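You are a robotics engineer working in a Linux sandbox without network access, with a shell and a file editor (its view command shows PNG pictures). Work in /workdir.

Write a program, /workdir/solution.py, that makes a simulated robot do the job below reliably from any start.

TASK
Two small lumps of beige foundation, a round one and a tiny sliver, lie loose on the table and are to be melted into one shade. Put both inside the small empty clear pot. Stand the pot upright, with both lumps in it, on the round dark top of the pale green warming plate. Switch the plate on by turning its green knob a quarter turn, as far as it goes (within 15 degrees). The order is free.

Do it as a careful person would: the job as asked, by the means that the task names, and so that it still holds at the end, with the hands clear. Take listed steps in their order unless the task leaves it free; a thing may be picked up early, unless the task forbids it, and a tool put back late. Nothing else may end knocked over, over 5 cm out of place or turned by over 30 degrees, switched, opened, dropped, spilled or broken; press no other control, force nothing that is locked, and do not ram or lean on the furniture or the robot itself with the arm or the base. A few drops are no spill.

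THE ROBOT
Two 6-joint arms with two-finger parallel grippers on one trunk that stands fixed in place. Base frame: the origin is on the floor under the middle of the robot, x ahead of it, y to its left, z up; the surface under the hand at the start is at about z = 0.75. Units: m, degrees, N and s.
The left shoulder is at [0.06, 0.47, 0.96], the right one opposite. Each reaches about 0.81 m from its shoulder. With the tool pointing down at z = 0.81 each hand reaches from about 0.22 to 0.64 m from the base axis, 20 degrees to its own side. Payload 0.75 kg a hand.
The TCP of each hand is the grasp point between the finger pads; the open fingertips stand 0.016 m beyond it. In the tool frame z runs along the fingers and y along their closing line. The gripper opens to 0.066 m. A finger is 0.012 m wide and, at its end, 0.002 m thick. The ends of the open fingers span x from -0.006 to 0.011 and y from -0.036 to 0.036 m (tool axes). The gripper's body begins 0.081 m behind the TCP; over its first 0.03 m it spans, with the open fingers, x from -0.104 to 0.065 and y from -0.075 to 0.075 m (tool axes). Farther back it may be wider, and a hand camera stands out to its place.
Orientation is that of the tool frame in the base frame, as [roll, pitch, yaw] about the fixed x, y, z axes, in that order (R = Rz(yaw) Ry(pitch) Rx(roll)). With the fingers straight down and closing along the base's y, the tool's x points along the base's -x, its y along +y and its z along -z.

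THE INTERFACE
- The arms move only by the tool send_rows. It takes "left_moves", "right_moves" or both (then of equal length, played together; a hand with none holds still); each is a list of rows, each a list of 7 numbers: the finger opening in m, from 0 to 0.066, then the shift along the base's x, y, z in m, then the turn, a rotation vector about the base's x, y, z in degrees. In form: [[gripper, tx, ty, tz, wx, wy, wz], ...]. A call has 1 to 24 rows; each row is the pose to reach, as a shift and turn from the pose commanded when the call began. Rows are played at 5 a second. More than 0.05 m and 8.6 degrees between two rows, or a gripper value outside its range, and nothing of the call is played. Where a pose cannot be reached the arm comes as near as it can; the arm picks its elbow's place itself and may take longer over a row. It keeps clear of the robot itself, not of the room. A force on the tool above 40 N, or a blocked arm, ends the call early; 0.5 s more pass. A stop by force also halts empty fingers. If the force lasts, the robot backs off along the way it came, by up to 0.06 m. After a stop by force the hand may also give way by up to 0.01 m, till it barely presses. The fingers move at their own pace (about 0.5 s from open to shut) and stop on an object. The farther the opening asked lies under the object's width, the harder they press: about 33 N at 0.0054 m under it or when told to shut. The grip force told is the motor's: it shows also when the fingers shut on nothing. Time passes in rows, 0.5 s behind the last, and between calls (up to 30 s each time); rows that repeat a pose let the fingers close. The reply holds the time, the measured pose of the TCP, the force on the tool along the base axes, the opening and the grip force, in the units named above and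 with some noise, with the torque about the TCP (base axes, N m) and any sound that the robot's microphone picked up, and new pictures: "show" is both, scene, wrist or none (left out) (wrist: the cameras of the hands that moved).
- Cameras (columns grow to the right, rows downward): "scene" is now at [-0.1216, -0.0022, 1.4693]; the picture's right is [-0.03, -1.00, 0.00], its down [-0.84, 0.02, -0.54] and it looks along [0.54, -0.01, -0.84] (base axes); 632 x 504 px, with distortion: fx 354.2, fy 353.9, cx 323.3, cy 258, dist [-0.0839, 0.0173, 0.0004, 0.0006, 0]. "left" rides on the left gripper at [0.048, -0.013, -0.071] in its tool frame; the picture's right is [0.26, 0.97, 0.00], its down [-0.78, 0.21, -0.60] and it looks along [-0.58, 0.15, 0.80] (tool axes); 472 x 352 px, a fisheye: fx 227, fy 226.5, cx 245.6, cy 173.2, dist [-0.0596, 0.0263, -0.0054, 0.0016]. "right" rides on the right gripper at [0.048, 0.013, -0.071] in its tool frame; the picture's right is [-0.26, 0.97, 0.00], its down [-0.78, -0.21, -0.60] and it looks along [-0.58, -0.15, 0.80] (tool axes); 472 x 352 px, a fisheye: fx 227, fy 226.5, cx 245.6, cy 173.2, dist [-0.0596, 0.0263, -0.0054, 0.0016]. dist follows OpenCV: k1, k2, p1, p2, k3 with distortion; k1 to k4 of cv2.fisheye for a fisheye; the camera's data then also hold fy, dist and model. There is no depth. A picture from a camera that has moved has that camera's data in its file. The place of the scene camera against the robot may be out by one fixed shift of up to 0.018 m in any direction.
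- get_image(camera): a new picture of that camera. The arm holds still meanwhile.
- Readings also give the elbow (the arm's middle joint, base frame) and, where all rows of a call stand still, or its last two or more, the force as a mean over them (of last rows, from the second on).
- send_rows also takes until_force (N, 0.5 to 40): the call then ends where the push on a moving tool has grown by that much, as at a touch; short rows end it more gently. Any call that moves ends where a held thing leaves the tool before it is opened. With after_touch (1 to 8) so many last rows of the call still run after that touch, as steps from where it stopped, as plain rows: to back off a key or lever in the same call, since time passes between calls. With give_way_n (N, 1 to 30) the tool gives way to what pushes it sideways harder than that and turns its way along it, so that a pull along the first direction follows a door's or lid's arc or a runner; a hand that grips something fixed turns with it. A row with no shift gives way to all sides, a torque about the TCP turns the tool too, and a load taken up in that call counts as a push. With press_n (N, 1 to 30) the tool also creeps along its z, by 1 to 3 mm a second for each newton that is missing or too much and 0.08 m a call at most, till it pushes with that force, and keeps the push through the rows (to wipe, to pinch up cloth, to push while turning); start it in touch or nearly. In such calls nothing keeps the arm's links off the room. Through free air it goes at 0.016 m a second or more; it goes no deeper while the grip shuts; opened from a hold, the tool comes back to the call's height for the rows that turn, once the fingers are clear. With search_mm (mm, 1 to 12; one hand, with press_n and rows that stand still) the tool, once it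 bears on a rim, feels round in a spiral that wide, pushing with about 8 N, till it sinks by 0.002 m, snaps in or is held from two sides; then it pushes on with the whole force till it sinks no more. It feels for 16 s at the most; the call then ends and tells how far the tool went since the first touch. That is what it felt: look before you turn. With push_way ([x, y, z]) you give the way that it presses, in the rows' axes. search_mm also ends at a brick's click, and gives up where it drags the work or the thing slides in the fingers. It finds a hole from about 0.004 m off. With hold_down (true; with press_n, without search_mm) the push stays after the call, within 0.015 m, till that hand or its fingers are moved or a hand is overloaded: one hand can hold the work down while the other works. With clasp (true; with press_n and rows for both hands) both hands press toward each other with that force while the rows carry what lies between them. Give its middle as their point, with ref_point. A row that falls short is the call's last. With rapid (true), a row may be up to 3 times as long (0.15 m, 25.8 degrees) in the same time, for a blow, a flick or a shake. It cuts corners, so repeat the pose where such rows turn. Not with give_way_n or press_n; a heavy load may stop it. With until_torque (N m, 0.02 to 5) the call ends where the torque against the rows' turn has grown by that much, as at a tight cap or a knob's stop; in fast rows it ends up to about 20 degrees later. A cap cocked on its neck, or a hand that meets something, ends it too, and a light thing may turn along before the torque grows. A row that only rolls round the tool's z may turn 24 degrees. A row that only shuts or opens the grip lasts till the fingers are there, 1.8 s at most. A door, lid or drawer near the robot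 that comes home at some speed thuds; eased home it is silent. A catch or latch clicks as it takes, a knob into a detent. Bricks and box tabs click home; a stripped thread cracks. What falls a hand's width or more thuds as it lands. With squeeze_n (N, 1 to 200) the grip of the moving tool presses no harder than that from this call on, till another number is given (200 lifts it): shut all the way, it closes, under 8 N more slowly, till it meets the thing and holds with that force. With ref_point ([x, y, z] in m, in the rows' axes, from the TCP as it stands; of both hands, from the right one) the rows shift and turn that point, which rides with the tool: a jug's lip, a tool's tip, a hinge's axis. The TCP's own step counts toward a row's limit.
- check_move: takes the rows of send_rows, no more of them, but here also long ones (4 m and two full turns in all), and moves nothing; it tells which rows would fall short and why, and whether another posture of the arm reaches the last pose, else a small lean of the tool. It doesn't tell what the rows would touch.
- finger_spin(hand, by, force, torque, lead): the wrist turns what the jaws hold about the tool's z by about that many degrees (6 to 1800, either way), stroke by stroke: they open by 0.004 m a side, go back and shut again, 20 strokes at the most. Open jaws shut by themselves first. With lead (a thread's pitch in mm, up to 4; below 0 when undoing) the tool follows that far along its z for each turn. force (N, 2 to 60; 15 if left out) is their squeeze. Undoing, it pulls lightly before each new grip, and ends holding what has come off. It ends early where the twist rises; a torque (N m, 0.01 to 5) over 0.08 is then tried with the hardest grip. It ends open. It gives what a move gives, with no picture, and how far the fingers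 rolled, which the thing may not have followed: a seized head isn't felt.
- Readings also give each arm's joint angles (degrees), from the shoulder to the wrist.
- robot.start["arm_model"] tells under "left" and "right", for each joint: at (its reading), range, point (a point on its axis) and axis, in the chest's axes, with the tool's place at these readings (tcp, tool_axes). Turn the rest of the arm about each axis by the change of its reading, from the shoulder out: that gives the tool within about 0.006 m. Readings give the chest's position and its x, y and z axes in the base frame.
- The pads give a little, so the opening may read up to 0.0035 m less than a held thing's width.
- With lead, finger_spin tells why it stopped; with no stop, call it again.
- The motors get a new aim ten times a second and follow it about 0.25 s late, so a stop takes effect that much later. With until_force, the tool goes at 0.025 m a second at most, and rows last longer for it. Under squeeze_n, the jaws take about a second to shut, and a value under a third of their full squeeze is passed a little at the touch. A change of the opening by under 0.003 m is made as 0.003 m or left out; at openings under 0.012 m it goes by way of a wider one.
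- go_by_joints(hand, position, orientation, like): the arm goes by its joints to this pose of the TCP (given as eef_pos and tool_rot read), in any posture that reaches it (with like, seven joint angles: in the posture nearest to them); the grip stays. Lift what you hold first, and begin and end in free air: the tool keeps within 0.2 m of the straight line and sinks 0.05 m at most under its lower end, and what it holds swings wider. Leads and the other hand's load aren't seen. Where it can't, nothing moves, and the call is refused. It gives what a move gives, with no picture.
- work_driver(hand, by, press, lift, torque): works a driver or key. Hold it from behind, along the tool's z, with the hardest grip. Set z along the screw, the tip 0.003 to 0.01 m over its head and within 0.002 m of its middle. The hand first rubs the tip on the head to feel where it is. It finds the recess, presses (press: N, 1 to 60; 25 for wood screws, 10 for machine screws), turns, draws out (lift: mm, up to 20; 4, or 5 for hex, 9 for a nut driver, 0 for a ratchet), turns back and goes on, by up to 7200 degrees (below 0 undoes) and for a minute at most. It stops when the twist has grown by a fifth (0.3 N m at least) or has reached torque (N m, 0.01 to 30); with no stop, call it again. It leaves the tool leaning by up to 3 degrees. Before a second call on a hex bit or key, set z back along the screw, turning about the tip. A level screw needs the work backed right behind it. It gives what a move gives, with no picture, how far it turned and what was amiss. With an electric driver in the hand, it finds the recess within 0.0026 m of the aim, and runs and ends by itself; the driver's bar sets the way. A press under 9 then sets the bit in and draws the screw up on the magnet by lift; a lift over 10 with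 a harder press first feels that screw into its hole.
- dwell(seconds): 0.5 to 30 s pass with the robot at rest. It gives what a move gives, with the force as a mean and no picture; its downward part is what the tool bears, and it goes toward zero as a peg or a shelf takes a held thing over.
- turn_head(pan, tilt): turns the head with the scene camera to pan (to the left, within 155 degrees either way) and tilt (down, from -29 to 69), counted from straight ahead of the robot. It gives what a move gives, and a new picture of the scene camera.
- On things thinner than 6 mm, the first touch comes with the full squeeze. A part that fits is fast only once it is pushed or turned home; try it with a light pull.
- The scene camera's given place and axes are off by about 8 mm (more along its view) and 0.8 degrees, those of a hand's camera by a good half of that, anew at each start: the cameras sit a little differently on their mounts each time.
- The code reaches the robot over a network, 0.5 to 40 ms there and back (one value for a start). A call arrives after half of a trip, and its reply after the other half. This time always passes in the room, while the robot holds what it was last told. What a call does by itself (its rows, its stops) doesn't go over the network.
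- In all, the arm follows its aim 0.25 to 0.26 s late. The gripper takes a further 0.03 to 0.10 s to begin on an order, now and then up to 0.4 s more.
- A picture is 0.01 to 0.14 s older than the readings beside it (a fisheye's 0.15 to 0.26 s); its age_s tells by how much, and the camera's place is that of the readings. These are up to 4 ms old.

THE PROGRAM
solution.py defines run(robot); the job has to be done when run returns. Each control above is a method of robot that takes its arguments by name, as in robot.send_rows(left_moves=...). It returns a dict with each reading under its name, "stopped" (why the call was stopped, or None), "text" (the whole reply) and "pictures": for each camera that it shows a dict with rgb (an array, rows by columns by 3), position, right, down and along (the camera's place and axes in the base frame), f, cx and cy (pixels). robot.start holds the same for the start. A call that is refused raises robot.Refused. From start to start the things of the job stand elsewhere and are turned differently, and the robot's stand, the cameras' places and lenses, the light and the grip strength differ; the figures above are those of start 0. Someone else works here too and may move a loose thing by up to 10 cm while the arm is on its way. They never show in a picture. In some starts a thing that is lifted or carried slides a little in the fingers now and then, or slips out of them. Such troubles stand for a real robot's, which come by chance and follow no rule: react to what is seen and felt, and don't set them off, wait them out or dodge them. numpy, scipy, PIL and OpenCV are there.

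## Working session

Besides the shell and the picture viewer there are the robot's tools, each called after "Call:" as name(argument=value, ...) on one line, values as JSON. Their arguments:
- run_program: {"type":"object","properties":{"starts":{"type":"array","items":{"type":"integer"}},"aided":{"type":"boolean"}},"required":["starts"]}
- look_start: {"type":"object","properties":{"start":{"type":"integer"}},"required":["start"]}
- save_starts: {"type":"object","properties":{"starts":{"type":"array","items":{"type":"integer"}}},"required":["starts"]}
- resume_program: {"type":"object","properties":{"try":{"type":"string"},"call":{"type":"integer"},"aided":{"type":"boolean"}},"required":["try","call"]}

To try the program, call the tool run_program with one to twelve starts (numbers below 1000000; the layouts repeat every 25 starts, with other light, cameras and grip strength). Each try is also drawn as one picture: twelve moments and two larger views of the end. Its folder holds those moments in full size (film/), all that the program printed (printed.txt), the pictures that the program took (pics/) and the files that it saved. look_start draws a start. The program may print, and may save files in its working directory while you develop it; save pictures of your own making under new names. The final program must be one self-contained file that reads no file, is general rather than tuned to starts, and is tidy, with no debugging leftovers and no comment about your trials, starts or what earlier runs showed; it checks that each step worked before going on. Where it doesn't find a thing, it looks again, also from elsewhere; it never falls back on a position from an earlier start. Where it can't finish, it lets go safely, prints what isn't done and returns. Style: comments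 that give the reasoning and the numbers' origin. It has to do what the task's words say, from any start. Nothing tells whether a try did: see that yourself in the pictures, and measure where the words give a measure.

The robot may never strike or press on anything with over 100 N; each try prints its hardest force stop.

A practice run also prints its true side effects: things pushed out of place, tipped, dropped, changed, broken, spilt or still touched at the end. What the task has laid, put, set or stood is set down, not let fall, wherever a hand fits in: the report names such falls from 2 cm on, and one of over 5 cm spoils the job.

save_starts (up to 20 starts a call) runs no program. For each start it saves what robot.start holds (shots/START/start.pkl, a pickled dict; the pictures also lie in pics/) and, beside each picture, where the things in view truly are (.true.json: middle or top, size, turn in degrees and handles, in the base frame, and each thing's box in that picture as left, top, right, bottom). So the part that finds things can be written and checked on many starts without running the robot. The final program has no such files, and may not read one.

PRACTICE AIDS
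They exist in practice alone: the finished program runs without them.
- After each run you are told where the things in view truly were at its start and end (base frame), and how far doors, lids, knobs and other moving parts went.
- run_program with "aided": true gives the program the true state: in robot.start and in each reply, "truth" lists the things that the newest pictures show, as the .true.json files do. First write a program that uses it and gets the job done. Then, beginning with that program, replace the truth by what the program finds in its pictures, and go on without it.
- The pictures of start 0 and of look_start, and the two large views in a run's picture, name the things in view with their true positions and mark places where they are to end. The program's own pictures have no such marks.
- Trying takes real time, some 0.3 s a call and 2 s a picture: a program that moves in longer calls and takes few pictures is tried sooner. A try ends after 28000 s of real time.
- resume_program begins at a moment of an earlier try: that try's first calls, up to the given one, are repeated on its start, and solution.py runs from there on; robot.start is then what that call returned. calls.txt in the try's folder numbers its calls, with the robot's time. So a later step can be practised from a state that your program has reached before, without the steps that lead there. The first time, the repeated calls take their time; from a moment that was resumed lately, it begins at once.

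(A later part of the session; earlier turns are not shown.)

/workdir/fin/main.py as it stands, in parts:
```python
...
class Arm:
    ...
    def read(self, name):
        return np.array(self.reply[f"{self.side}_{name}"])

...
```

```bash
cd /workdir && cp fin/main.py solution.py && wc -l solution.py && python -c "import ast;ast.parse(open('solution.py').read())" && sed -n 1,330p solution.py
```

```text
1498 solution.py
"""Put two lumps of foundation into the clear pot, stand it on the warming plate, switch that on.

The plan:
 1. The head camera surveys the table. The arm nearer to the plate does all the work.
 2. That arm is calibrated on the round lump: its readings are millimetres and degrees out,
    while the sliver is under 4 mm thick and the pot's mouth 25 mm wide.
 3. The knob comes first (the order is free), because the light plate shifts as it is worked,
    which would shake a pot standing on it.
 4. The sliver goes in before the round lump, which would hide it; then the pot goes on the plate.
Every step is checked by sight or touch. One that fails raises Setback; the hand then puts down
what it holds, and the job goes on from a new survey.

Lengths are in m and angles in degrees, except joint angles (radians) and areas (square mm).
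"""
import contextlib
from collections import namedtuple

import cv2
import numpy as np
from scipy import ndimage, optimize
from scipy.spatial.transform import Rotation

DEG = np.pi / 180
UP = np.array([0.0, 0.0, 1.0])

# From the robot's description.
TABLE = 0.75
OPEN = 0.066
TIP = np.array([0.004, 0.0, 0.016])  # between the fingers' ends, from the TCP in tool axes
NEAREST_X = 0.245  # any nearer, says check_move, an upright hand at the table meets the trunk

# The shapes of the things, as measured in pictures of them.
LUMPS = ("sliver", "round")  # 10 x 3.5 x 6 mm, and 15 mm across by 12 mm high
POT_R, POT_H = 0.0155, 0.017
RIM_R, RIM_H = 0.0128, 0.014  # the dark ring that the inner edge of the pot's mouth shows as
RADIUS = {"sliver": 0.005, "round": 0.0075, "pot": POT_R}
DISC_R, DISC_H, DISC_Z = 0.045, 0.002, TABLE + 0.024  # the plate's dark top; DISC_Z is its face
KNOB_R, KNOB_H, KNOB_Z = 0.0103, 0.014, TABLE + 0.022  # KNOB_Z is the knob's foot
KNOB_TO_DISC = 0.072
POINTER_OFF = 153  # from the line knob -> disc to the knob's white line when off; on is clockwise

# Heights of the fingertips.
LOW_Z = TABLE + 0.046  # with a lump: well over the pot, yet under the 5 cm that nothing may fall
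CARRY_Z = TABLE + 0.068  # takes a held thing over the tools on the table, up to 5 cm tall
TRAVEL_Z = TABLE + 0.085  # the same with a margin for the quicker moves of the empty hand
HIGH_Z = TABLE + 0.125  # puts the whole plate into the hand camera's view


class Setback(Exception):
    """A step did not work out; the message says what was seen or felt."""


class NotFound(Setback):
    """A search for a thing came up empty."""


# ---------------------------------------------------------------------------------- geometry

def rot_y(a):
    c, s = np.cos(a), np.sin(a)
    return np.array([[c, 0, s], [0, 1, 0], [-s, 0, c]])


def rot_z(a):
    c, s = np.cos(a), np.sin(a)
    return np.array([[c, -s, 0], [s, c, 0], [0, 0, 1]])


def heading(v):
    return np.arctan2(v[1], v[0]) / DEG


def along(degrees):
    return np.array([np.cos(degrees * DEG), np.sin(degrees * DEG), 0.0])


def wrap(angle, period=360):
    return (angle + period / 2) % period - period / 2


def apart(a, b):
    """Distance as seen from above."""
    return np.hypot(a[0] - b[0], a[1] - b[1])


def at_height(p, z):
    return np.array([p[0], p[1], z])


def off_trunk(p):
    return np.array([max(p[0], NEAREST_X), p[1], p[2]])


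def circle(radius, z, count, facing=0.0, span=360.0):
    """Points on a level circle, or on an arc of it that is centred on the heading facing."""
    angles = (facing + span * ((np.arange(count) + 0.5) / count - 0.5)) * DEG
    return np.c_[radius * np.cos(angles), radius * np.sin(angles), np.full(count, z)]


def crossing(lines):
    """The point nearest to some lines, each given by two points."""
    across = [np.eye(3) - np.outer(b - a, b - a) / np.sum((b - a) ** 2) for a, b in lines]
    return np.linalg.solve(sum(across), sum(m @ a for m, (a, _) in zip(across, lines)))


def table_grid(x, y):
    return np.stack(np.broadcast_arrays(x[:, None], y, TABLE), -1)


# A plan of the table as far as the arms reach. A cell is about a pixel of the head camera.
CELL = 0.002
GRID = table_grid(np.arange(0.18, 1.0, CELL), np.arange(-0.65, 0.65, CELL))


def cell(place):
    index = np.round((place - GRID[0, 0])[:2] / CELL).astype(int)
    return tuple(np.clip(index, 0, np.array(GRID.shape[:2]) - 1))


# ------------------------------------------------------------------------------------ vision

class View:
    """One picture, with the place and the lens of the camera that took it."""

    def __init__(self, picture):
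        self.rgb = np.asarray(picture["rgb"]).astype(np.float32)
        self.grey = self.rgb.mean(2)
        self.white = np.percentile(self.grey, 80)  # the white top fills much of every picture
        self.warm, self.green = self.colours()
        self.place = np.array(picture["position"], float)
        axes = np.array([picture["right"], picture["down"], picture["along"]], float).T
        self.axes = Rotation.from_matrix(axes).as_matrix()
        self.focal = np.array([picture["f"], picture.get("fy", picture["f"])])
        self.centre = np.array([picture["cx"], picture["cy"]])
        self.dist = np.array(picture.get("dist", np.zeros(5)), float)
        self.fisheye = picture.get("model") == "fisheye"

    def colours(self):
        """How beige and how green each pixel is, whatever the brightness and the colour cast.

        The bright pixels, mostly table, define grey, where both measures are 0. The 30 in the
        divisor keeps the grain of dark pixels from counting as colour.
        """
        bright = self.rgb[(self.grey > np.percentile(self.grey, 55)) & (self.rgb.max(2) < 250)]
        cast = np.median(bright / bright.mean(1, keepdims=True), 0) if len(bright) else 1
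        rgb = blur(self.rgb, 0.7) / cast
        red, green, blue = np.moveaxis(rgb / (rgb.sum(2, keepdims=True) + 30), 2, 0)
        return red - blue, green - 0.7 * red - 0.3 * blue

    def project(self, points):
        """The pixels of points, by OpenCV's two lens models."""
        v, k = (np.asarray(points) - self.place) @ self.axes, self.dist
        if self.fisheye:
            r = np.hypot(v[..., 0], v[..., 1]) + 1e-12
            t = np.arctan2(r, v[..., 2])
            u = v[..., :2] * (t * np.polyval([*k[3::-1], 1], t * t) / r)[..., None]
        else:
            x, y = v[..., 0] / v[..., 2], v[..., 1] / v[..., 2]
            r2 = x * x + y * y
            g = np.polyval([k[4], k[1], k[0], 1], r2)
            u = np.stack([x * g + 2 * k[2] * x * y + k[3] * (r2 + 2 * x * x),
                          y * g + 2 * k[3] * x * y + k[2] * (r2 + 2 * y * y)], -1)
        return u * self.focal + self.centre

    def rays(self, pixels):
        pixels = np.asarray(pixels, float)
        undistort = cv2.fisheye.undistortPoints if self.fisheye else cv2.undistortPoints
        u = ((pixels - self.centre) / self.focal).reshape(-1, 1, 2)
        v = np.c_[undistort(u, np.eye(3), self.dist).reshape(-1, 2), np.ones(len(u))]
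        v /= np.linalg.norm(v, axis=1, keepdims=True)
        return (v @ self.axes.T).reshape(pixels.shape[:-1] + (3,))

    def to_level(self, points, z):
        """Points slid along their lines of sight to height z; known heights stand in for depth."""
        d = points - self.place
        return self.place + d * ((z - self.place[2]) / np.minimum(d[..., 2], -0.02))[..., None]

    def on_level(self, pixels, z):
        return self.to_level(self.place + self.rays(pixels), z)

    def sight_axes(self, point):
        """Three unit rows: one along the line of sight to the point, two across it."""
        return np.linalg.svd((point - self.place)[None])[2]

    def pixels_per_mm(self, point):
        return self.focal[0] / np.linalg.norm(point - self.place) / 1000

    def from_above(self, image, points):
        """An image's values at a grid of points; 0 outside it or over 60 degrees off its axis."""
        offset = points - self.place
        ahead = offset @ self.axes[:, 2] > 0.5 * np.linalg.norm(offset, axis=-1)
        pixels = np.full(points.shape[:2] + (2,), -9, np.float32)
        pixels[ahead] = self.project(points[ahead])
        return cv2.remap(image.astype(np.float32), pixels, None, cv2.INTER_LINEAR)


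class HandView(View):
    """A hand camera's picture. It keeps the arm's readings, so that a calibration can move it."""

    def __init__(self, picture, arm):
        super().__init__(picture)
        tcp, tool = arm.read_pose()
        self.readings = arm.read_joints(), tcp, tool
        self.mount = (self.place - tcp) @ tool, tool.T @ self.axes
        self.correct(arm)

    def correct(self, arm):
        self.tcp, self.tool = arm.corrected(*self.readings)
        self.place = self.tcp + self.tool @ (self.mount[0] + arm.camera_shift)
        self.axes = self.tool @ self.mount[1]
        return self


def blur(image, sigma):
    return cv2.GaussianBlur(image, (0, 0), sigma)


def sample(image, pixels):
    return ndimage.map_coordinates(image, [pixels[..., 1], pixels[..., 0]], order=1, mode="nearest")


def largest(mask):
    labels, _ = ndimage.label(mask)
    return labels == 1 + np.argmax(np.bincount(labels.ravel(), minlength=2)[1:])


def on_ring(plan, cells):
    """For each cell of a plan, the values at 32 points on a circle of that many cells round it."""
    shifts = np.round(circle(cells, 0, 32)[:, :2]).astype(int)
    return np.array([np.roll(plan, shift, (0, 1)) for shift in shifts])


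def peaks(plan, points, count):
    """The highest local maxima of a plan, as (value, point)."""
    tops = (plan == ndimage.maximum_filter(plan, 21)) & (plan > 0)
    return sorted(zip(plan[tops], points[tops]), key=lambda top: -top[0])[:count]


def best_fit(view, score, guess, radius, step):
    """Move guess across the line of sight, then freely, to where score is best."""
    frame = view.sight_axes(guess)
    grid = guess + np.mgrid[-radius:radius:step, -radius:radius:step].reshape(2, -1).T @ frame[1:]
    guess = grid[np.argmax(score(grid[:, None]))]
    simplex = np.eye(4, 3, -1) * [4 * step, step, step]  # depth tells least, so it steps widest
    fit = optimize.minimize(lambda x: -score(guess + x @ frame), np.zeros(3),
                            method="Nelder-Mead", options={"initial_simplex": simplex})
    return guess + fit.x @ frame, -fit.fun


def bare_table(view):
    """The cells of GRID that show the open white top: bright, colourless and without edges."""
    grey = blur(view.grey, 1.0)
    smooth = cv2.morphologyEx(grey, cv2.MORPH_GRADIENT, np.ones((3, 3))) <= 0.07 * grey
    bare = (grey > 0.55 * view.white) & (np.abs(view.warm) < 0.025) & smooth
    return largest(ndimage.binary_opening(view.from_above(bare, GRID) > 0.5, iterations=3))


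# size: the outline's least and greatest width; clear: the share of bare table around it.
Lump = namedtuple("Lump", "kind place pixels size clear")


def find_lumps(view):
    """Small beige blobs that lie on bare table."""
    # A hand camera shows a lump up to 60 pixels wide and with a warmth of 0.1 or more. In the
    # head camera the sliver covers a few pixels, and blur leaves it a third of its colour.
    widest, least = (61, 0.05) if view.fisheye else (21, 0.016)
    background = cv2.morphologyEx(blur(view.warm, 2), cv2.MORPH_OPEN, np.ones((widest, widest)))
    warm = view.warm - background  # without wood and other large warm areas
    labels, _ = ndimage.label(warm > least)
    lumps = []
    for label, (rows, cols) in enumerate(ndimage.find_objects(labels), 1):
        blob = labels[rows, cols] == label
        level = np.percentile(warm[rows, cols][blob], 75)
        if blob.sum() < 3 or max(blob.shape) > widest or (view.fisheye and level < 0.085):
            continue
        # A blurred edge lies where half of the colour is left; it is traced to 1/3 pixel.
        pixels = np.mgrid[cols.start - 8:cols.stop + 8:1 / 3, rows.start - 8:rows.stop + 8:1 / 3]
        pixels = pixels.transpose(1, 2, 0)
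        on_blob = sample(np.pad(blob, 1) * 1.0, pixels + 1 - [cols.start, rows.start]) > 0
        inside = ndimage.binary_fill_holes(on_blob & (sample(warm, pixels) > level / 2))
        lumps.append(measure_lump(view, pixels, inside))
    return [lump for lump in lumps if lump]


def measure_lump(view, pixels, inside):
    """The Lump that fills the inside of a window of pixels, or None if it is something else."""
    middle = pixels[inside].mean(0)
    place = view.on_level(middle, TABLE + 0.005)
    # An ellipse is four standard deviations wide; the 0.7 pixels of blur are taken off.
    spread = np.linalg.eigvalsh(np.cov(view.rays(pixels[inside]).T))[1:]
    spread = np.maximum(spread - (0.7 / view.focal[0]) ** 2, 0)
    size = 4 * np.sqrt(spread) * np.linalg.norm(place - view.place)
    across = np.sqrt(size.prod())  # about 7 mm for the sliver and 15 mm for the round lump

    # The beige of a stick or a palette has a dark holder beside it; a loose lump has table.
    distance = ndimage.distance_transform_edt(~inside) / 3
    around = sample(view.grey, pixels[(distance > 3) & (distance < 6)])
    ground = np.percentile(around, 70)
    clear = np.mean(around > 0.75 * ground)
    loose = clear > 0.6 and ground > 0.5 * view.white
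    darker = np.percentile(sample(view.grey, pixels[inside]), 25) < 0.9 * ground

    longest = 0.032 if clear > 0.92 else 0.024  # a lump that was squeezed is longer
    fits = (0.004 if view.fisheye else 0) <= across < 0.021 and size[1] < longest
    reachable = 0.17 < place[0] < 0.85 and abs(place[1]) < 0.6
    if not (loose and darker and fits and reachable):
        return None
    kind, half_height = ("round", 0.006) if across > 0.013 else ("sliver", 0.003)
    return Lump(kind, view.on_level(middle, TABLE + half_height), pixels[inside], size, clear)


def beige_at(view, place, radius):
    """What is beige within radius of the line of sight to place, as points level with it."""
    grid = np.mgrid[-radius:radius:0.0005, -radius:radius:0.0005].reshape(2, -1).T
    points = place + grid[np.hypot(*grid.T) < radius] @ view.sight_axes(place)[1:]
    beige = sample(view.warm, view.project(points)) > 0.06  # about half of a lump's warmth
    return view.to_level(points[beige], place[2])


def area(patch):
    """The size of a patch from beige_at, whose points are 0.5 mm apart."""
    return len(patch) / 4


def find_rims(view, grid, filled=False):
    """Where on a grid the pot may stand, as (score, place); a whole rim scores 1.

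    All that shows of the clear pot is a faint ring, some 5 % darker than the table on both
    sides of it. Each of 32 points on the ring votes. A line that is half as bright as its
    surroundings belongs to something opaque.
```

```bash
cd /workdir && sed -n 330,760p solution.py
```

```text
    surroundings belongs to something opaque.
    """
    points, step = grid + RIM_H * UP, grid[1, 0, 0] - grid[0, 0, 0]
    sigma, beside = (0.9, 0.0028) if view.fisheye else (0.4, 0.0045)  # clear of the line's blur
    rings = (RIM_R + np.array([-beside, 0, beside])) / step
    light = np.log(view.from_above(blur(view.grey, sigma), points) + 20)
    inner, rim, outer = (on_ring(light, ring) for ring in rings)
    sides = np.minimum(inner, outer)
    glassy = (sides > np.log(0.5 * view.white + 20)) & (sides - rim < 0.6)
    votes = np.clip((sides - rim) / 0.05, -0.3, 1) * glassy
    if filled:  # a lump hides the ring where it touches it, and has to be on the inner side
        beige = view.from_above(view.warm, points) > 0.04
        votes[on_ring(beige, rings[0])] = 0.75
        votes[on_ring(beige, rings[2])] = -1
    return peaks(votes.mean(0), grid, 4)


def pot_model(view, foot):
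    """Points, from the pot's foot, where dark lines should (weight > 0) or should not show."""
    sight = view.place - foot
    near, slant = heading(sight), np.hypot(*sight[:2]) / np.linalg.norm(sight)
    parts = [(circle(0.0127, 0.0155, 40), 1.0),  # the upper and lower edge of the neck
             (circle(0.0129, 0.013, 40), 0.6),
             (circle(0.0145, 0.0005, 20, near, 140), 2.5 * slant ** 2),  # the base, seen aslant
             (circle(0.020, 0.018, 20, near + 180, 200), -1.0),  # table behind and before it
             (circle(0.020, -0.002, 20, near, 200), -1.0)]
    weights = np.concatenate([np.full(len(points), weight) for points, weight in parts])
    return np.vstack([points for points, _ in parts]), weights / weights[weights > 0].sum()


def fit_pot(view, guess):
    """The pot's foot on the table to about 1 mm, from a guess within 5 mm."""
    scale = view.pixels_per_mm(guess)
    grey, width = blur(view.grey, 0.7), max(int(5 * scale) | 1, 5)  # its lines are under 5 mm wide
    brush = cv2.getStructuringElement(cv2.MORPH_ELLIPSE, (width, width))
    plain = cv2.morphologyEx(grey, cv2.MORPH_CLOSE, brush)
    # The root and the cap let faint lines count beside strong ones; dark areas are fingers.
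    lines = blur(np.sqrt(np.clip((plain - grey) / (plain + 20), 0, 0.2)) * (plain > 70), scale / 2)
    for radius in (0.005, 0.002):
        model, weights = pot_model(view, guess)
        guess, _ = best_fit(view, lambda foot: sample(lines, view.project(foot + model)) @ weights,
                            guess, radius, 0.001)
    return at_height(view.to_level(guess + RIM_H * UP, TABLE + RIM_H), TABLE)


def find_plate(view):
    """(disc, knob) for a dark disc of the right size with green at the knob's distance, or None."""
    points = GRID + (DISC_Z - TABLE) * UP
    light = view.from_above(np.log(view.grey + 20), points)
    rise = on_ring(light, (DISC_R + 0.006) / CELL) - on_ring(light, (DISC_R - 0.005) / CELL)
    green = blur(view.green, 1.3)
    best, found = 0.0015, None
    # The lower quartile asks for an edge all round but for a quarter, which may be hidden.
    for contrast, disc in peaks(np.percentile(rise, 25, axis=0), points, 8):
        knobs = disc + circle(KNOB_TO_DISC, KNOB_Z - DISC_Z, 90)
        greens = sample(green, view.project(knobs + KNOB_H / 2 * UP))
        score = min(contrast, 0.2) * greens.max()  # from 20 % contrast on, the green decides
        if score > best and greens.max() > 0.013:
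            best, found = score, (disc, knobs[np.argmax(greens)])
    return found


def fit_cylinder(view, guess, radius, height, search):
    """The foot of a dark upright cylinder near guess, and how well its outline fits (0 to 1)."""
    slope = np.array(np.gradient(np.log(blur(view.grey, 1.0) + 20))[::-1])
    slope /= np.linalg.norm(slope, axis=0) + 0.06  # all edges well above the grain count alike
    for _ in range(2):
        near = heading(view.place - guess)
        side = np.linspace(0, height, 2 + int(6 * height / radius))[1:-1, None] * UP
        model = np.vstack([circle(radius, 0, 24, near, 180),
                           radius * along(near + 90) + side,
                           circle(radius, height, 24, near + 180, 180),
                           radius * along(near - 90) + side[::-1]])
        outline = view.project(guess + model)
        normal = (np.roll(outline, 1, 0) - np.roll(outline, -1, 0)) @ [[0, -1], [1, 0]]
        normal /= np.linalg.norm(normal, axis=1, keepdims=True)

        def brightening(foot):
            pixels = view.project(foot + model)
            return sum(sample(slope[i], pixels) @ normal[:, i] for i in (0, 1)) / len(model)

        step = 0.0015 / view.pixels_per_mm(guess)  # 1.5 pixels
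        guess, quality = best_fit(view, brightening, guess, search, step)
        search = 2 * step
    return guess, quality


def pointer_heading(view, knob):
    """Where the white line on the knob's top points: the ray brighter than 2 mm to either side."""
    angles = np.arange(0, 360, 2.0)
    out, side = np.array([along(a) for a in angles]), np.array([along(a + 90) for a in angles])
    rays = knob + KNOB_H * UP + np.linspace(0.002, 0.009, 12)[:, None, None] * out
    grey = np.array([sample(view.grey, view.project(rays + shift * side))
                     for shift in np.linspace(-0.003, 0.003, 25)])
    ridge = grey[8:-8] - np.maximum(grey[:-16], grey[16:])
    score = np.sqrt(np.clip(ridge, 0, None)).mean(1).max(0)
    return angles[np.argmax(ndimage.gaussian_filter1d(score, 3, mode="wrap"))]


def finger_corner(view, corner):
    """The pixel of a dark fingertip's corner (given in tool axes) against the white table."""
    guess = view.project(view.tcp + view.tool @ corner)
    behind = corner + [0, np.sign(corner[1]) * 0.002, -0.01]  # 10 mm up the finger
    outward = guess - view.project(view.tcp + view.tool @ behind)
    pixels = guess + np.mgrid[-30:30:0.25, -30:30:0.25].transpose(1, 2, 0)  # 13 mm each way
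    grey = sample(view.grey, pixels)
    finger = pixels[largest(grey < np.percentile(grey, [2, 75]).mean())]
    reach = finger @ outward / np.linalg.norm(outward)
    return finger[reach > reach.max() - 0.5].mean(0)


# --------------------------------------------------------------------------------------- arm

class Arm:
    """One arm, moved to about a millimetre in spite of its soft joints.

    Its joints are waist, shoulder, elbow, forearm roll, wrist pitch and wrist roll. An aim is
    [x, y, z, turn, dip]: the place of the fingertips, the hand's heading from the line shoulder
    -> fingertips, and how far the fingers point below level. They always close along a level line.
    """

    def __init__(self, robot, side):
        self.robot, self.side, self.reply = robot, side, robot.start
        model = robot.start["arm_model"][side]
        points = np.vstack([np.array(model["point"])[[1, 3, 5]], model["tcp"]])
        self.shoulder = points[0] + robot.start["chest position"]
        self.upper, self.fore, self.hand = np.linalg.norm(np.diff(points, axis=0), axis=1)
        self.offsets = np.zeros(6)  # true less read joint angles
        self.lift = 0.0  # true less computed height
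        self.camera_shift = np.zeros(3)  # true less given place of the camera, in tool axes
        self.lag_error = np.zeros((2, 6))  # learnt on the way, for joints turning forth and back
        self.gap = OPEN
        self.command = self.aim = None

    # Kinematics.

    def forward(self, q):
        """The TCP and the tool's axes at these joint angles."""
        upper = rot_z(q[0]) @ rot_y(q[1])
        fore = upper @ rot_y(q[2])
        tool = fore @ rot_z(q[3]) @ rot_y(q[4]) @ rot_z(q[5])
        links = self.upper * upper[:, 2] + self.fore * fore[:, 2] + self.hand * tool[:, 2]
        return self.shoulder + links, tool

    def inverse(self, tcp, tool):
        """Joint angles for a pose, with the elbow up and the forearm rolled under 90 degrees."""
        wrist = tcp - self.hand * tool[:, 2] - self.shoulder
        cos = (wrist @ wrist - self.upper ** 2 - self.fore ** 2) / (2 * self.upper * self.fore)
        elbow = np.arccos(np.clip(cos, -1, 1))
        waist = np.arctan2(wrist[1], wrist[0])
        lean = (np.arctan2(np.hypot(*wrist[:2]), wrist[2])
                - np.arctan2(self.fore * np.sin(elbow), self.upper + self.fore * np.cos(elbow)))
        rest = (rot_z(waist) @ rot_y(lean + elbow)).T @ tool
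        twist = wrap(np.arctan2(rest[1, 2], rest[0, 2]), np.pi)
        rest = rot_z(-twist) @ rest
        return np.array([waist, lean, elbow, twist,
                         np.arctan2(rest[0, 2], rest[2, 2]), np.arctan2(rest[1, 0], rest[1, 1])])

    def bearing(self, point):
        return heading(point[:2] - self.shoulder[:2])

    def axes(self, aim):
        return (rot_z((self.bearing(aim) + aim[3]) * DEG) @ rot_y((aim[4] - 90) * DEG)
                @ np.diag([-1.0, 1.0, -1.0]))

    def joints(self, aim):
        """The joint readings at which the fingertips truly are at the aim."""
        tool = self.axes(aim)
        return self.inverse(aim[:3] - tool @ TIP - self.lift * UP, tool) - self.offsets

    def steepest(self, point, turn=0, elbow=48):
        """The steepest dip that leaves the elbow bent this far; a flatter hand reaches farther.

        Near full stretch the arm follows rows badly, so a good bend is kept where reach allows.
        """
        dips = np.arange(90, 24, -1.0)
        bends = np.array([self.joints(np.r_[point, turn, dip])[2] / DEG for dip in dips])
        return float(np.interp(elbow, np.maximum.accumulate(bends), dips))

    # Readings.

    def read(self, name):
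        return np.array(self.reply[f"{self.side}_{name}"])

    def read_pose(self):
        tool = Rotation.from_euler("xyz", self.read("tool_rot"), degrees=True)
        return self.read("eef_pos"), tool.as_matrix()

    def read_joints(self):
        """The joint readings as forward takes them.

        By arm_model the third of the seven is no joint, the left arm mirrors the right one, and
        the upper arm is cranked by 11.23 degrees. The read pose is ten times finer than the
        read angles, so it gives the first three unless the arm is near full stretch.
        """
        s = -1 if self.side == "left" else 1
        q = np.delete(self.read("joint angles"), 2) * [s, 1, 1, s, 1, s]
        q[1:3] += [11.23, -11.23]
        if q[2] > 45:
            q[:3] = self.inverse(*self.read_pose())[:3] / DEG
        return q * DEG

    def corrected(self, q, tcp, tool):
        """A read pose with the calibration applied."""
        (p0, r0), (p1, r1) = self.forward(q), self.forward(q + self.offsets)
        return tcp + p1 - p0 + self.lift * UP, r1 @ r0.T @ tool

    def pose(self):
        """The true place of the fingertips and the tool's axes."""
        tcp, tool = self.corrected(self.read_joints(), *self.read_pose())
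        return tcp + tool @ TIP, tool

    def tip(self):
        return self.pose()[0]

    def stretched(self):
        """Whether the elbow is so straight that the joints' friction alone can read as 40 N."""
        return self.read_joints()[2] < 46 * DEG

    def opening(self):
        return float(self.read("finger_gap"))

    def look(self):
        return HandView(self.robot.get_image(camera=self.side)["pictures"][self.side], self)

    # Motion.

    def anchor(self, command, **options):
        """Command a pose outright. Rows count from the commanded pose, so that has to be known."""
        tcp, tool = self.forward(command)
        orientation = Rotation.from_matrix(tool).as_euler("xyz", degrees=True)
        for _ in range(6):
            self.reply = self.robot.go_by_joints(hand=self.side, position=tcp.tolist(),
                                                 orientation=orientation.tolist(), **options)
            if not self.reply["stopped"]:
                self.command = command
                return
            self.command = self.read_joints()  # as the robot has it after a stop
            if not self.stretched():  # then it was a real touch, which is not to be repeated
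                break
        self.adopt()
        raise Setback(f"a move ended early: {self.reply['stopped']}")

    def park(self):
        """Go high in front of the shoulder, clear of the other arm and the head camera's view."""
        self.aim = np.array([0.28, self.shoulder[1], TABLE + 0.29, 0, 90])
        self.anchor(self.joints(self.aim))

    def adopt(self):
        """Take the present pose as the aim from which the next move starts."""
        tip, tool = self.pose()
        facing = heading(tool[:, 1]) - 90
        dip = np.arctan2(-tool[2, 2], tool[:, 2] @ along(facing)) / DEG
        self.aim = np.r_[tip, wrap(facing - self.bearing(tip)), dip]

    def lag(self, q, way=0):
        """Read less commanded angle of joints that turn forth (way 1), back (-1) or rest (0).

        Friction stops each joint short, and shoulder and elbow also sag with the lever of the
        arm's weight. The figures are this arm's own, from its readings at the end of slow moves.
        """
        tcp, tool = self.forward(q)
        sag = 0.3 + 4.7 * apart(tcp - 0.15 * tool[:, 2], self.shoulder)
        forth, back = self.lag_error + DEG * np.array([
            [-0.15, 0.1 * sag, -0.1, -0.1, -0.15, -0.1],
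            [0.15, sag, 0.25 + 0.7 * np.sin(q[1] + q[2]), 0.1, 0.4, 0.1]])
        rest = forth + (back - forth) * [0.5, 0.36, 0.46, 0.5, 0.5, 0.5]
        return rest + (np.where(way > 0, forth, back) - rest) * np.abs(way)

    def rows(self, commands):
        p0, r0 = self.forward(self.command)
        return {f"{self.side}_moves": [
            np.r_[self.gap, p - p0, Rotation.from_matrix(r @ r0.T).as_rotvec() / DEG].tolist()
            for p, r in map(self.forward, commands)]}

    def allows(self, aim):
        """Whether the robot's own limits let the hand get to the aim."""
        path = np.linspace(self.command, self.joints(aim), 13)[1:]
        return "fall short" not in self.robot.check_move(**self.rows(path))["text"]

    def send(self, commands, **options):
        """Play joint commands, cut to send_rows' limits of 0.05 m, 8.6 degrees and 24 rows."""
        steps = []
        for first, last in zip([self.command, *commands], commands):
            (p0, r0), (p1, r1) = self.forward(first), self.forward(last)
            count = 1 + int(max(np.linalg.norm(p1 - p0) / 0.045,
                                Rotation.from_matrix(r1 @ r0.T).magnitude() / (8 * DEG)))
            steps += list(np.linspace(first, last, count + 1)[1:])
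        while steps:
            part, steps = steps[:24], steps[24:]
            self.reply = self.robot.send_rows(**self.rows(part), **options)
            self.command = part[-1]
            stop = self.reply["stopped"] or "out of reach" * ("out of reach" in self.reply["text"])
            if stop:
                q = self.command = self.read_joints()
                with contextlib.suppress(self.robot.Refused):  # close by the trunk, q has to do
                    self.anchor(q - self.lag(q), like=self.read("joint angles").tolist())
                # A lump is held so lightly that the gripper may report it lost while it is not.
                # The move goes on then, and the next picture decides.
                if "left the tool" not in stop or self.gap == 0:
                    self.adopt()
                    raise Setback(f"a move ended early: {stop}")
                steps = part[np.argmin(np.abs(part - self.command).sum(1)):] + steps

    def follow(self, path, free=True):
        """Lead the joints through a path, each commanded ahead by its lag.

        The last row takes the lead back, so that no joint creeps on. In free air, a share of
        the remaining miss corrects the lag for the moves to come.
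        """
        least = DEG * np.array([0.06, 0.06, 0.09, 0.25, 0.15, 0.25])  # some 0.5 mm at the fingers
        way, last, commands = np.zeros(6), self.read_joints(), []
        for q in path:
            moves = np.abs(q - last) > least
            way, last = np.where(moves, np.sign(q - last), way), np.where(moves, q, last)
            commands.append(q - self.lag(q, way))
        self.send(commands + [commands[-1]] * 2 + [path[-1] - self.lag(path[-1])])
        if free:
            miss = np.clip(self.read_joints() - path[-1], -0.4 * DEG, 0.4 * DEG)
            self.lag_error = np.clip(self.lag_error + 0.4 * miss * [way > 0, way < 0], -DEG, DEG)

    def move(self, point, turn=None, dip=None, elbow=None, step=0.03, fine=False, free=True):
        """Take the fingertips straight to a point, by step and 6 degrees a row, easing in.

        With elbow, the dip is the steepest for that bend all the way. With fine, the move is
        touched up until it is within 1.2 mm sideways and 0.7 mm in height.
        """
        turn, dip = self.aim[3] if turn is None else turn, self.aim[4] if dip is None else dip
        way = np.r_[point, turn, dip] - self.aim
        n = 1 + int(max(np.linalg.norm(way[:3]) / step, np.abs(way[3:]).max() / 6))
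        aims = [self.aim + way * row / n for row in (*range(1, n), n - 0.4, n - 0.1, n)]
        if elbow:
            aims = [np.r_[aim[:4], self.steepest(aim[:3], aim[3], elbow)] for aim in aims]
        self.follow([self.joints(aim) for aim in aims], free)
        self.aim = aims[-1]
        for _ in range(4 if fine else 0):
            miss = self.tip() - point
            if np.hypot(*miss[:2]) < 0.0012 and abs(miss[2]) < 0.0007:
                break
            self.follow([self.joints(self.aim)], free)

    def rise(self, z, step=0.03):
        self.move(at_height(self.aim, max(z, self.aim[2])), step=step)

    def grip(self, gap, squeeze=200):
        """Move the fingers and give the opening that they reach; a squeeze of 200 is no limit."""
        self.gap = gap
        self.send([self.command] * 3, squeeze_n=squeeze)
        return self.opening()

    def touch_down(self):
        """Lower the hand until it bears on something, and give the fingertips' height there.

        Friction drowns a light touch in the force reading. So the shoulder alone goes down, by
        1.5 mm a step, and the touch is where four steps no longer gain the depth of one.
        """
        q, shoulder = self.read_joints(), np.array([0, 1, 0, 0, 0, 0])
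        heights = [self.tip()[2]]
        while len(heights) < 6 or heights[-5] - heights[-1] > 0.0015:
            if heights[0] - heights[-1] > 0.025:
                self.adopt()
                raise Setback("nothing was felt under the hand")
            q = q + shoulder * 0.0015 / apart(self.aim, self.shoulder)
            self.send([q - self.lag(q, shoulder)])
            heights.append(self.tip()[2])
        q = self.read_joints()
        self.send([q - self.lag(q)])  # stop pressing
        self.aim[2] = heights[-1]
        return heights[-1]

    def fold(self):
        """Bend a stretched arm again, the shoulder first so that the hand keeps off the table.

        One joint moves at a time, the other biased the opposite way, so that their friction
        does not add up to a stop by force.
        """
        if self.stretched():
            q = self.read_joints()
            self.swing(1, q[1] - 0.7 * (50 * DEG - q[2]), [0, 0, -0.15 * DEG, 0, 0, 0])
            self.swing(2, 50 * DEG, [0, 0.15 * DEG, 0, 0, 0, 0])
            self.adopt()

    def swing(self, joint, angle, bias):
        for _ in range(6):
            path = np.tile(self.read_joints(), (12, 1))
            path[:, joint] = np.linspace(path[0, joint], angle, 13)[1:]
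            with contextlib.suppress(Setback):
                return self.follow(path + bias, free=False)
        raise Setback("the arm is held back")


# --------------------------------------------------------------------------------------- job

class Job:
    """What is known of the table, how far the job has got, and its steps."""

    # A held lump shows at least this much between the fingers: about half of its smallest side.
    IN_FINGERS = {"sliver": 8, "round": 60}

    def __init__(self, robot):
        self.robot = robot
        self.arms = [Arm(robot, side) for side in ("left", "right")]
        self.arm = None
        self.scene_shift = np.zeros(3)  # true less given place of the head camera
        self.sightings = []  # (name, place) by the head camera, the likeliest first
        self.room = None  # for each cell of GRID, the distance to clutter or the table's edge
        self.places = {}  # where the lumps and the pot were last seen
        self.sliver_heading = 0.0
        self.disc = self.knob = None
        self.plate_shift = np.zeros(3)  # how far the work at the knob has moved the disc
        self.content = np.zeros(3)  # the middle of what is in the pot, from the pot's foot
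        self.held = None
        self.handled, self.in_pot = set(), set()
        self.calibrated = self.switched_on = self.on_plate = False

    def attempt(self):
        """Do whatever is still to be done."""
        self.withdraw()
        self.survey()
        if not self.calibrated:
            self.calibrate()
        if not self.switched_on:
            self.switch_on()
        if not self.on_plate:
            self.fill_pot()
            self.put_pot_on_plate()
        self.check()

    def undone(self):
        return ([f"the {name} lump is not in the pot" for name in LUMPS if name not in self.in_pot]
                + ["the pot is not on the plate"] * (not self.on_plate)
```

```bash
cd /workdir && sed -n 760,1130p solution.py
```

```text
                + ["the pot is not on the plate"] * (not self.on_plate)
                + ["the plate is not switched on"] * (not self.switched_on))

    # Finding things.

    def survey(self):
        """Look over the table with the head camera: ahead, and aside if something is missing."""
        for arm in [self.arm] if self.arm else self.arms:
            arm.park()
        wanted = set(LUMPS) - self.in_pot if self.in_pot else {*LUMPS, "pot"}
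        self.sightings, plate = [], None
        for pan in (0, 22, -22):
            view = View(self.robot.turn_head(pan=pan, tilt=50)["pictures"]["scene"])
            view.place += self.scene_shift
            bare = bare_table(view)
            self.sightings += self.candidates(view, bare)
            if pan == 0:
                self.map_room(bare)
            plate = plate or find_plate(view)
            if plate and wanted <= {name for name, _ in self.sightings}:
                break
        # The hand camera's finer places stand unless a thing has moved by more than the head
        # camera may be out: 25 mm near the robot, 35 mm as far off as the plate.
        for name, place in self.sightings:
            if name not in self.places or not self.sighted(self.places[name], 0.025):
                self.places[name] = place
        if plate and (not self.switched_on or apart(plate[0], self.disc) > 0.035):
            self.disc, self.knob = plate
            self.switched_on = False  # so that the hand measures it and tries its knob
        if self.disc is None:
            raise NotFound("the warming plate is not to be seen")
        self.arm = self.arm or min(self.arms, key=lambda arm: apart(arm.shoulder, self.disc))

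    def candidates(self, view, bare):
        """What may be a lump or the pot. Look-alikes sit in the clutter, so open table counts."""
        openness = ndimage.uniform_filter(bare * 1.0, 45)  # the bare share of a 9 cm square
        # Both kinds are ranked by their margin over the score that clutter and grain reach.
        ranked = [(lump.clear * openness[cell(lump.place)] - 0.45, self.identify(lump), lump.place)
                  for lump in find_lumps(view)]
        ranked += [(score * min(openness[cell(place)] / 0.6, 1) - 0.42, "pot", place)
                   for score, place in find_rims(view, GRID)]
        ranked.sort(key=lambda candidate: -candidate[0])
        return [(name, place) for margin, name, place in ranked if margin > 0]

    def map_room(self, bare):
        """Map the free table. The job's own things, with 16 mm of shade and blur, count as free."""
        for name, place in self.sightings:
            radius = POT_R if self.in_pot else RADIUS[name]  # a filled pot is sighted as its lump
            bare = bare | (np.linalg.norm((GRID - place)[..., :2], axis=-1) < radius + 0.016)
        free = ndimage.binary_closing(bare, iterations=2)
        self.room = CELL * ndimage.distance_transform_edt(free)

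    def sighted(self, place, within):
        return any(apart(place, seen) < within for _, seen in self.sightings)

    def identify(self, lump):
        """Which lump this is. A sliver that was pinched and lost may be large, but stays narrow."""
        flattened = "sliver" in self.handled - self.in_pot and lump.size[0] < 0.013
        return "sliver" if flattened else lump.kind

    def in_reach(self, place):
        """Whether the hand gets there pointing steeply down. A lean gains 6 cm at the trunk."""
        return place[0] > NEAREST_X - 0.06 and 0.25 < apart(place, self.arm.shoulder) < 0.7

    def free_spots(self, room):
        """Places in reach, 1 cm apart, that have this much room."""
        return list(filter(self.in_reach, GRID[::5, ::5][self.room[::5, ::5] >= room]))

    def go_above(self, place, z, turn=0, beyond=0.0):
        """Stand over a place, or a little beyond it, where the fingers hide less of it."""
        arm = self.arm
        point = off_trunk(at_height(place, z) + beyond * along(arm.bearing(place) + turn))
        if arm.aim[2] < z - 0.02:
            arm.rise(z)
        arm.move(point, turn, arm.steepest(point, turn))

    def spot(self, view, name, near, within=0.15):
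        """A thing's place in a hand camera's view, or None. Someone may have moved it by 10 cm."""
        if name == "pot":
            span = np.arange(-within - 0.02, within + 0.02, 0.001)
            filled = "round" in self.handled and self.held is None
            for score, place in find_rims(view, table_grid(near[0] + span, near[1] + span), filled):
                # Right where it is expected a part of the rim will do: the fingers hide the rest.
                off = apart(place, near)
                if off < within and score > (0.25 if off < 0.008 else 0.42):
                    return fit_pot(view, place)
            return None
        lumps = [lump for lump in find_lumps(view)
                 if self.identify(lump) == name and apart(lump.place, near) < within
                 and not (self.in_pot and apart(lump.place, self.places["pot"]) < POT_R)]
        if not lumps:
            return None
        lump = max(lumps, key=lambda lump: lump.clear - 3 * apart(lump.place, near))
        if name == "sliver":
            # Its long axis, less the smear of its 6 mm height along the line of sight.
            outline = view.on_level(lump.pixels, lump.place[2])[:, :2]
            sight = view.place - lump.place
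            smear = 0.006 * sight[:2] / sight[2]
            spread = np.cov(outline.T) - np.outer(smear, smear) / 12
            self.sliver_heading = heading(np.linalg.eigh(spread)[1][:, 1])
        return lump.place

    def locate(self, name, z=TRAVEL_Z):
        """Stand over a thing and measure its place; if it is not there, search the table for it.

        The search goes to the head camera's other sightings, then round the last known place
        (or the middle of the free table) in rings whose views overlap. With a lump in the hand
        it keeps to the inner ring.
        """
        home = self.places.get(name)
        if home is None:
            home = max(self.free_spots(0), key=lambda p: self.room[cell(p)])
        rings = map(off_trunk, home + np.vstack([circle(0.08, 0, 5), circle(0.17, 0, 9)]))
        rings = [p for p in rings if self.room[cell(p)] > 0.015]
        others = [place for _, place in sorted(self.sightings, key=lambda s: s[0] != name)[:4]]
        for place in filter(self.in_reach, [home] + (rings[:5] if self.held else others + rings)):
            for _ in range(3):  # a place counts once it is measured from close by
                height = z if apart(place, home) < 0.03 else max(z, CARRY_Z)
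                # Kept off the trunk, an unturned hand has its camera right over the place, and
                # the pot's rim shows only aslant.
                turn = -35 * np.sign(self.arm.shoulder[1]) * (place[0] < NEAREST_X)
                self.go_above(place, height, turn, beyond=0.015)
                view = self.arm.look()
                expected, place = place, self.spot(view, name, place)
                if place is None or not self.in_reach(place):
                    break
                if apart(place, expected) < 0.012:
                    self.places[name] = place
                    return view
        raise NotFound(f"nowhere to be found: {name}")

    # Calibration.

    def calibrate(self):
        """Bring the hand camera, the arm and the head camera to agree on the round lump."""
        sighting = next((place for name, place in self.sightings if name == "round"), None)
        self.locate("round", HIGH_Z)
        self.calibrate_camera(self.places["round"])
        measured = self.calibrate_joints(self.places["round"])
        if sighting is not None:
            self.scene_shift += at_height(measured - sighting, 0)
            self.places = {}
            self.survey()
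            if not self.sighted(measured, 0.006):
                self.scene_shift[:] = 0
                raise Setback("the round lump has moved during the calibration")
        self.places["round"], self.calibrated = measured, True

    def calibrate_camera(self, place):
        """Shift the hand camera on its mount until it shows the open fingertips where they are.

        They need plain table behind them, so the hand turns until the fit is good to 2.5 pixels
        and within three times the stated error of the mount.
        """
        arm = self.arm
        half = arm.grip(OPEN) / 2
        corners = np.array([[0.009, side * half, TIP[2]] for side in (-1, 1)])  # next the camera

        def miss(shift, view, seen):
            arm.camera_shift = shift / 1000
            return (view.correct(arm).project(view.tcp + corners @ view.tool.T) - seen).ravel()

        for turn in (-40, -80, 0, 40, 80):
            self.go_above(place, TRAVEL_Z, turn * np.sign(arm.shoulder[1]))
            view = arm.look()
            seen = [finger_corner(view, corner) for corner in corners]
            fit = optimize.least_squares(miss, np.zeros(3), args=(view, seen))
            good = np.abs(fit.fun).max() < 2.5 and np.linalg.norm(fit.x) < 15
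            arm.camera_shift = fit.x / 1000 if good else np.zeros(3)
            if good:
                return
        print("The fingertips do not show clearly; the hand camera's given place is used.")

    def calibrate_joints(self, place):
        """Fit the joint offsets to seven views of the round lump, and give the lump's place."""
        arm, sights = self.arm, []

        def stance(turn, dip, distance):
            dip = min(dip, arm.steepest(place + distance * UP, turn))
            return np.r_[place - distance * arm.axes(np.r_[place, turn, dip])[:, 2], turn, dip]

        arm.grip(0.04)
        for turn, dip, distance in ((-70, 90, 0.06), (-60, 62, 0.1), (0, 62, 0.1), (60, 62, 0.1),
                                    (70, 90, 0.06), (0, 90, 0.12), (0, 90, 0.03)):
            aim = stance(turn, dip, distance)
            if arm.joints(aim)[2] < 44 * DEG:  # too near full stretch
                aim = stance(turn / 2, dip, distance)
            arm.move(aim[:3], *aim[3:])
            view = arm.look()
            sights += [(view, lump.pixels.mean(0)) for lump in find_lumps(view)
                       if lump.kind == "round" and apart(lump.place, place) < 0.035][:1]

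        # The unknowns: five offsets (the waist's acts alike on camera and fingers and does no
        # harm), the height, and the lump's shift, in degrees and mm. A view is good to 0.6 mm.
        # The prior puts most of the stated 2 to 6 degrees into the small joints of the wrist.
        def miss(x):
            arm.offsets, arm.lift = np.r_[0, x[:5]] * DEG, x[5] / 1000
            lump = place + np.r_[x[6:], 0] / 1000
            errors = [(view.correct(arm).project(lump) - pixel) / view.pixels_per_mm(lump)
                      for view, pixel in sights]
            prior = (x[:6] - [-0.7, 0, 0, 0, 0, 0]) / [0.8, 0.6, 2.5, 1.5, 1.5, 3]
            return np.r_[np.ravel(errors) / 0.6, prior]

        x = optimize.least_squares(miss, np.zeros(8), loss="soft_l1", f_scale=2).x
        if len(sights) < 5 or np.sqrt(np.mean(miss(x) ** 2)) > 2.5:
            arm.offsets, arm.lift = np.zeros(6), 0.0
            raise Setback("the views of the round lump do not agree")
        return place + np.r_[x[6:], 0] / 1000

    # The plate and its knob.

    def switch_on(self):
        """Turn the knob, stroke by stroke, until it shows a quarter turn and goes no farther."""
        arm = self.arm
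        arm.grip(0.036)  # 8 mm to spare on either side of the knob
        turned = self.view_plate()
        # The hand can work a knob up to 0.715 m from the shoulder and serve a disc up to
        # 0.745 m. A pulled plate swings round behind its knob. Where that would turn the knob
        # back, the disc is drawn in before the strokes; otherwise after them.
        swings_back = wrap(heading(self.disc - self.knob) - arm.bearing(self.knob)) > 0
        self.draw_plate(max(apart(self.knob, arm.shoulder) - 0.715,
                            (apart(self.disc, arm.shoulder) - 0.745) * swings_back))
        squeeze, at_stop = 12, False
        for _ in range(9):
            # A turned hand reaches less far, and the gripper's body needs a dip of 38 degrees to
            # clear the table. Aiming 15 degrees past the stop covers the give of joints and pads.
            widest = next((turn for turn in (32, 27, 22)
                           if arm.steepest(self.knob_grip(turn), turn, self.knob_elbow()) > 37), 17)
            first = 2 + np.clip(105 - turned, 12, widest - 2)
            before, turned = turned, self.work_knob(first, 2, squeeze)
            stroke = first - arm.aim[3]
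            at_stop = turned > 80 and before + stroke > 102
            if at_stop:
                break
            if turned - before < stroke / 2:  # the knob slips in the fingers
                squeeze = min(2 * squeeze, 33)
        self.draw_plate(apart(self.disc, arm.shoulder) - 0.745)
        arm.fold()
        if not at_stop:
            raise Setback(f"the knob stands at {turned:.0f} degrees")
        self.switched_on = True

    def view_plate(self):
        """Measure the plate from above, aslant so that the knob shows its side as well."""
        arm = self.arm
        point = at_height(self.knob, HIGH_Z) - 0.03 * along(arm.bearing(self.knob))
        if arm.aim[2] < HIGH_Z - 0.01:
            arm.rise(HIGH_Z)
        arm.move(point, 0, min(arm.steepest(point, 0, self.knob_elbow()), 70))
        return self.measure_plate(0.05)

    def measure_plate(self, search):
        """Find knob and disc within search of their last places; give how far the knob is on."""
        view = self.arm.look()
        knob, quality = fit_cylinder(view, self.knob, KNOB_R, KNOB_H, search)
        green = sample(view.green, view.project(knob + circle(0.005, 0.005, 12))).mean()
        if quality < 0.4 or green < 0.012:  # the knob gives some 0.65 and 0.04
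            raise Setback("the knob is not where it was")
        disc = self.fit_disc(view, self.disc + knob - self.knob, 0.016)
        if abs(apart(knob, disc) - KNOB_TO_DISC) > 0.012:
            raise Setback("the disc is not beside the knob")
        # Both stand on the housing, so the mean of their fitted heights is the better depth.
        level = (knob[2] + disc[2]) / 2
        self.knob = view.to_level(knob, level)
        facing = heading(view.to_level(disc, level) - self.knob)
        self.disc = self.knob + KNOB_TO_DISC * along(facing) + DISC_H * UP
        return wrap(facing + POINTER_OFF - pointer_heading(view, knob))

    @staticmethod
    def fit_disc(view, face, search):
        foot, quality = fit_cylinder(view, face - DISC_H * UP, DISC_R, DISC_H, search)
        if quality < 0.25:  # some 0.55 in the open; fingers and pot may hide half of its edge
            raise Setback("the warming plate is not where it was")
        return foot

    def knob_elbow(self):
        """The elbow's bend for work at the knob: the usual one, or 32 to 38 degrees far out.

        Under 30 the arm no longer follows rows, and the shoulder's range ends at a lean of 81.
        """
        arm = self.arm
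        if arm.steepest(self.knob_grip(32), 32) > 65:
            return 48
        point = self.knob_grip(2)
        for elbow in (32, 34, 36):
            if arm.joints(np.r_[point, 2, arm.steepest(point, 2, elbow)])[1] < 80 * DEG:
                return elbow
        return 38

    def knob_grip(self, turn):
        """Where the fingertips go to have the knob's axis in the pads, 4 mm over the housing."""
        dip = self.arm.steepest(self.knob, turn, 34)
        return self.grasp_point(self.knob + 0.004 * UP, turn, dip, 0.007)

    def work_knob(self, first, last, squeeze, pull=0.0):
        """Grip the knob at one turn of the hand, take it to another, let go and read it."""
        arm, elbow, stood = self.arm, self.knob_elbow(), self.disc
        arm.move(self.knob_grip(first) + 0.035 * UP, first, elbow=elbow)
        self.measure_plate(0.015)  # from the very posture of the grip, whose errors then cancel
        arm.move(self.knob_grip(first) + 0.015 * UP, elbow=elbow, step=0.01)
        arm.move(self.knob_grip(first), elbow=elbow, step=0.006, fine=True)
        if abs(arm.grip(0, squeeze) - 2 * KNOB_R) > 0.004:
            raise Setback("the fingers did not close on the knob")
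        shift = pull * along(arm.bearing(self.knob))
        self.knob, self.disc = self.knob - shift, self.disc - shift
        with contextlib.suppress(Setback):  # a stop by force only ends this stroke
            arm.move(self.knob_grip(last), last, elbow=elbow, step=0.004, free=False)
        arm.grip(0.036)
        arm.move(arm.aim[:3] + 0.06 * UP, elbow=elbow, step=0.015)
        try:
            return self.measure_plate(0.02)
        finally:
            self.plate_shift += self.disc - stood

    def draw_plate(self, distance):
        """Slide a plate that is out of reach nearer, but well within 5 cm of where it stood."""
        distance = min(distance, 0.041 - np.hypot(*self.plate_shift[:2]))
        if distance > 0.008:
            self.work_knob(6, 6, 25, distance)

    # Picking up and setting down.

    def grasp_point(self, place, turn, dip, overlap):
        """Where the fingertips go to close on what stands at place, their lower edge level with it.

        Slanted fingers have to reach past it, by up to overlap, and their ends are 10 mm wide.
        """
        ahead, slant = along(self.arm.bearing(place) + turn), np.cos(dip * DEG)
        return place + slant * overlap * ahead + abs(slant) * 0.005 * UP

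    def clearance(self, points, name):
        """How far these points on the table are from everything but the named thing."""
        others = set(self.places) - self.in_pot - {name}
        return min([self.room[cell(p)] for p in points]
                   + [apart(p, self.places[o]) - RADIUS[o] for p in points for o in others])

    def finger_room(self, name, place, turn):
        finger = along(self.arm.bearing(place) + turn + 90) * (RADIUS[name] + 0.016)
        return self.clearance([place - finger, place + finger], name)

    def best_stance(self, name):
        """The turn and dip for picking a thing up: little turn, and room for the fingers.

        The sliver is taken end to end: it is soft and clings, and its ends touch the pads least.
        """
        arm, place = self.arm, at_height(self.places[name], TABLE)

        def cost(turn):
            askew = abs(wrap(arm.bearing(place) + turn + 90 - self.sliver_heading, 180))
            cramped = 1000 * max(0.022 - self.finger_room(name, place, turn), 0)
            return 0.2 * abs(turn) + askew * (name == "sliver") + 4 * cramped

        upright = [(turn, arm.steepest(place + 0.03 * UP, turn))
                   for turn in sorted(range(-90, 91, 10), key=cost)]
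        leaning_off_trunk = [(-arm.bearing(place), dip) for dip in (108, 118)]
        for turn, dip in upright + leaning_off_trunk:
            # The trunk's top juts out, so the way down counts as well as its end.
            if dip > 45 and all(arm.allows(np.r_[place + z * UP, turn, dip])
                                for z in (-0.01, 0.03, 0.06)):
                return turn, dip
        raise Setback(f"out of reach: {name}")

    def pick(self, name, turn, dip):
        """Pick a thing up, its place taken from a last look and the table's height from touch."""
        arm, place = self.arm, self.places[name]

        def over(height):
            overlap = 0.007 if name == "pot" else 0.004
            return self.grasp_point(at_height(place, TABLE + height), turn, dip, overlap)

        arm.grip(2 * RADIUS[name] + 0.018)
```

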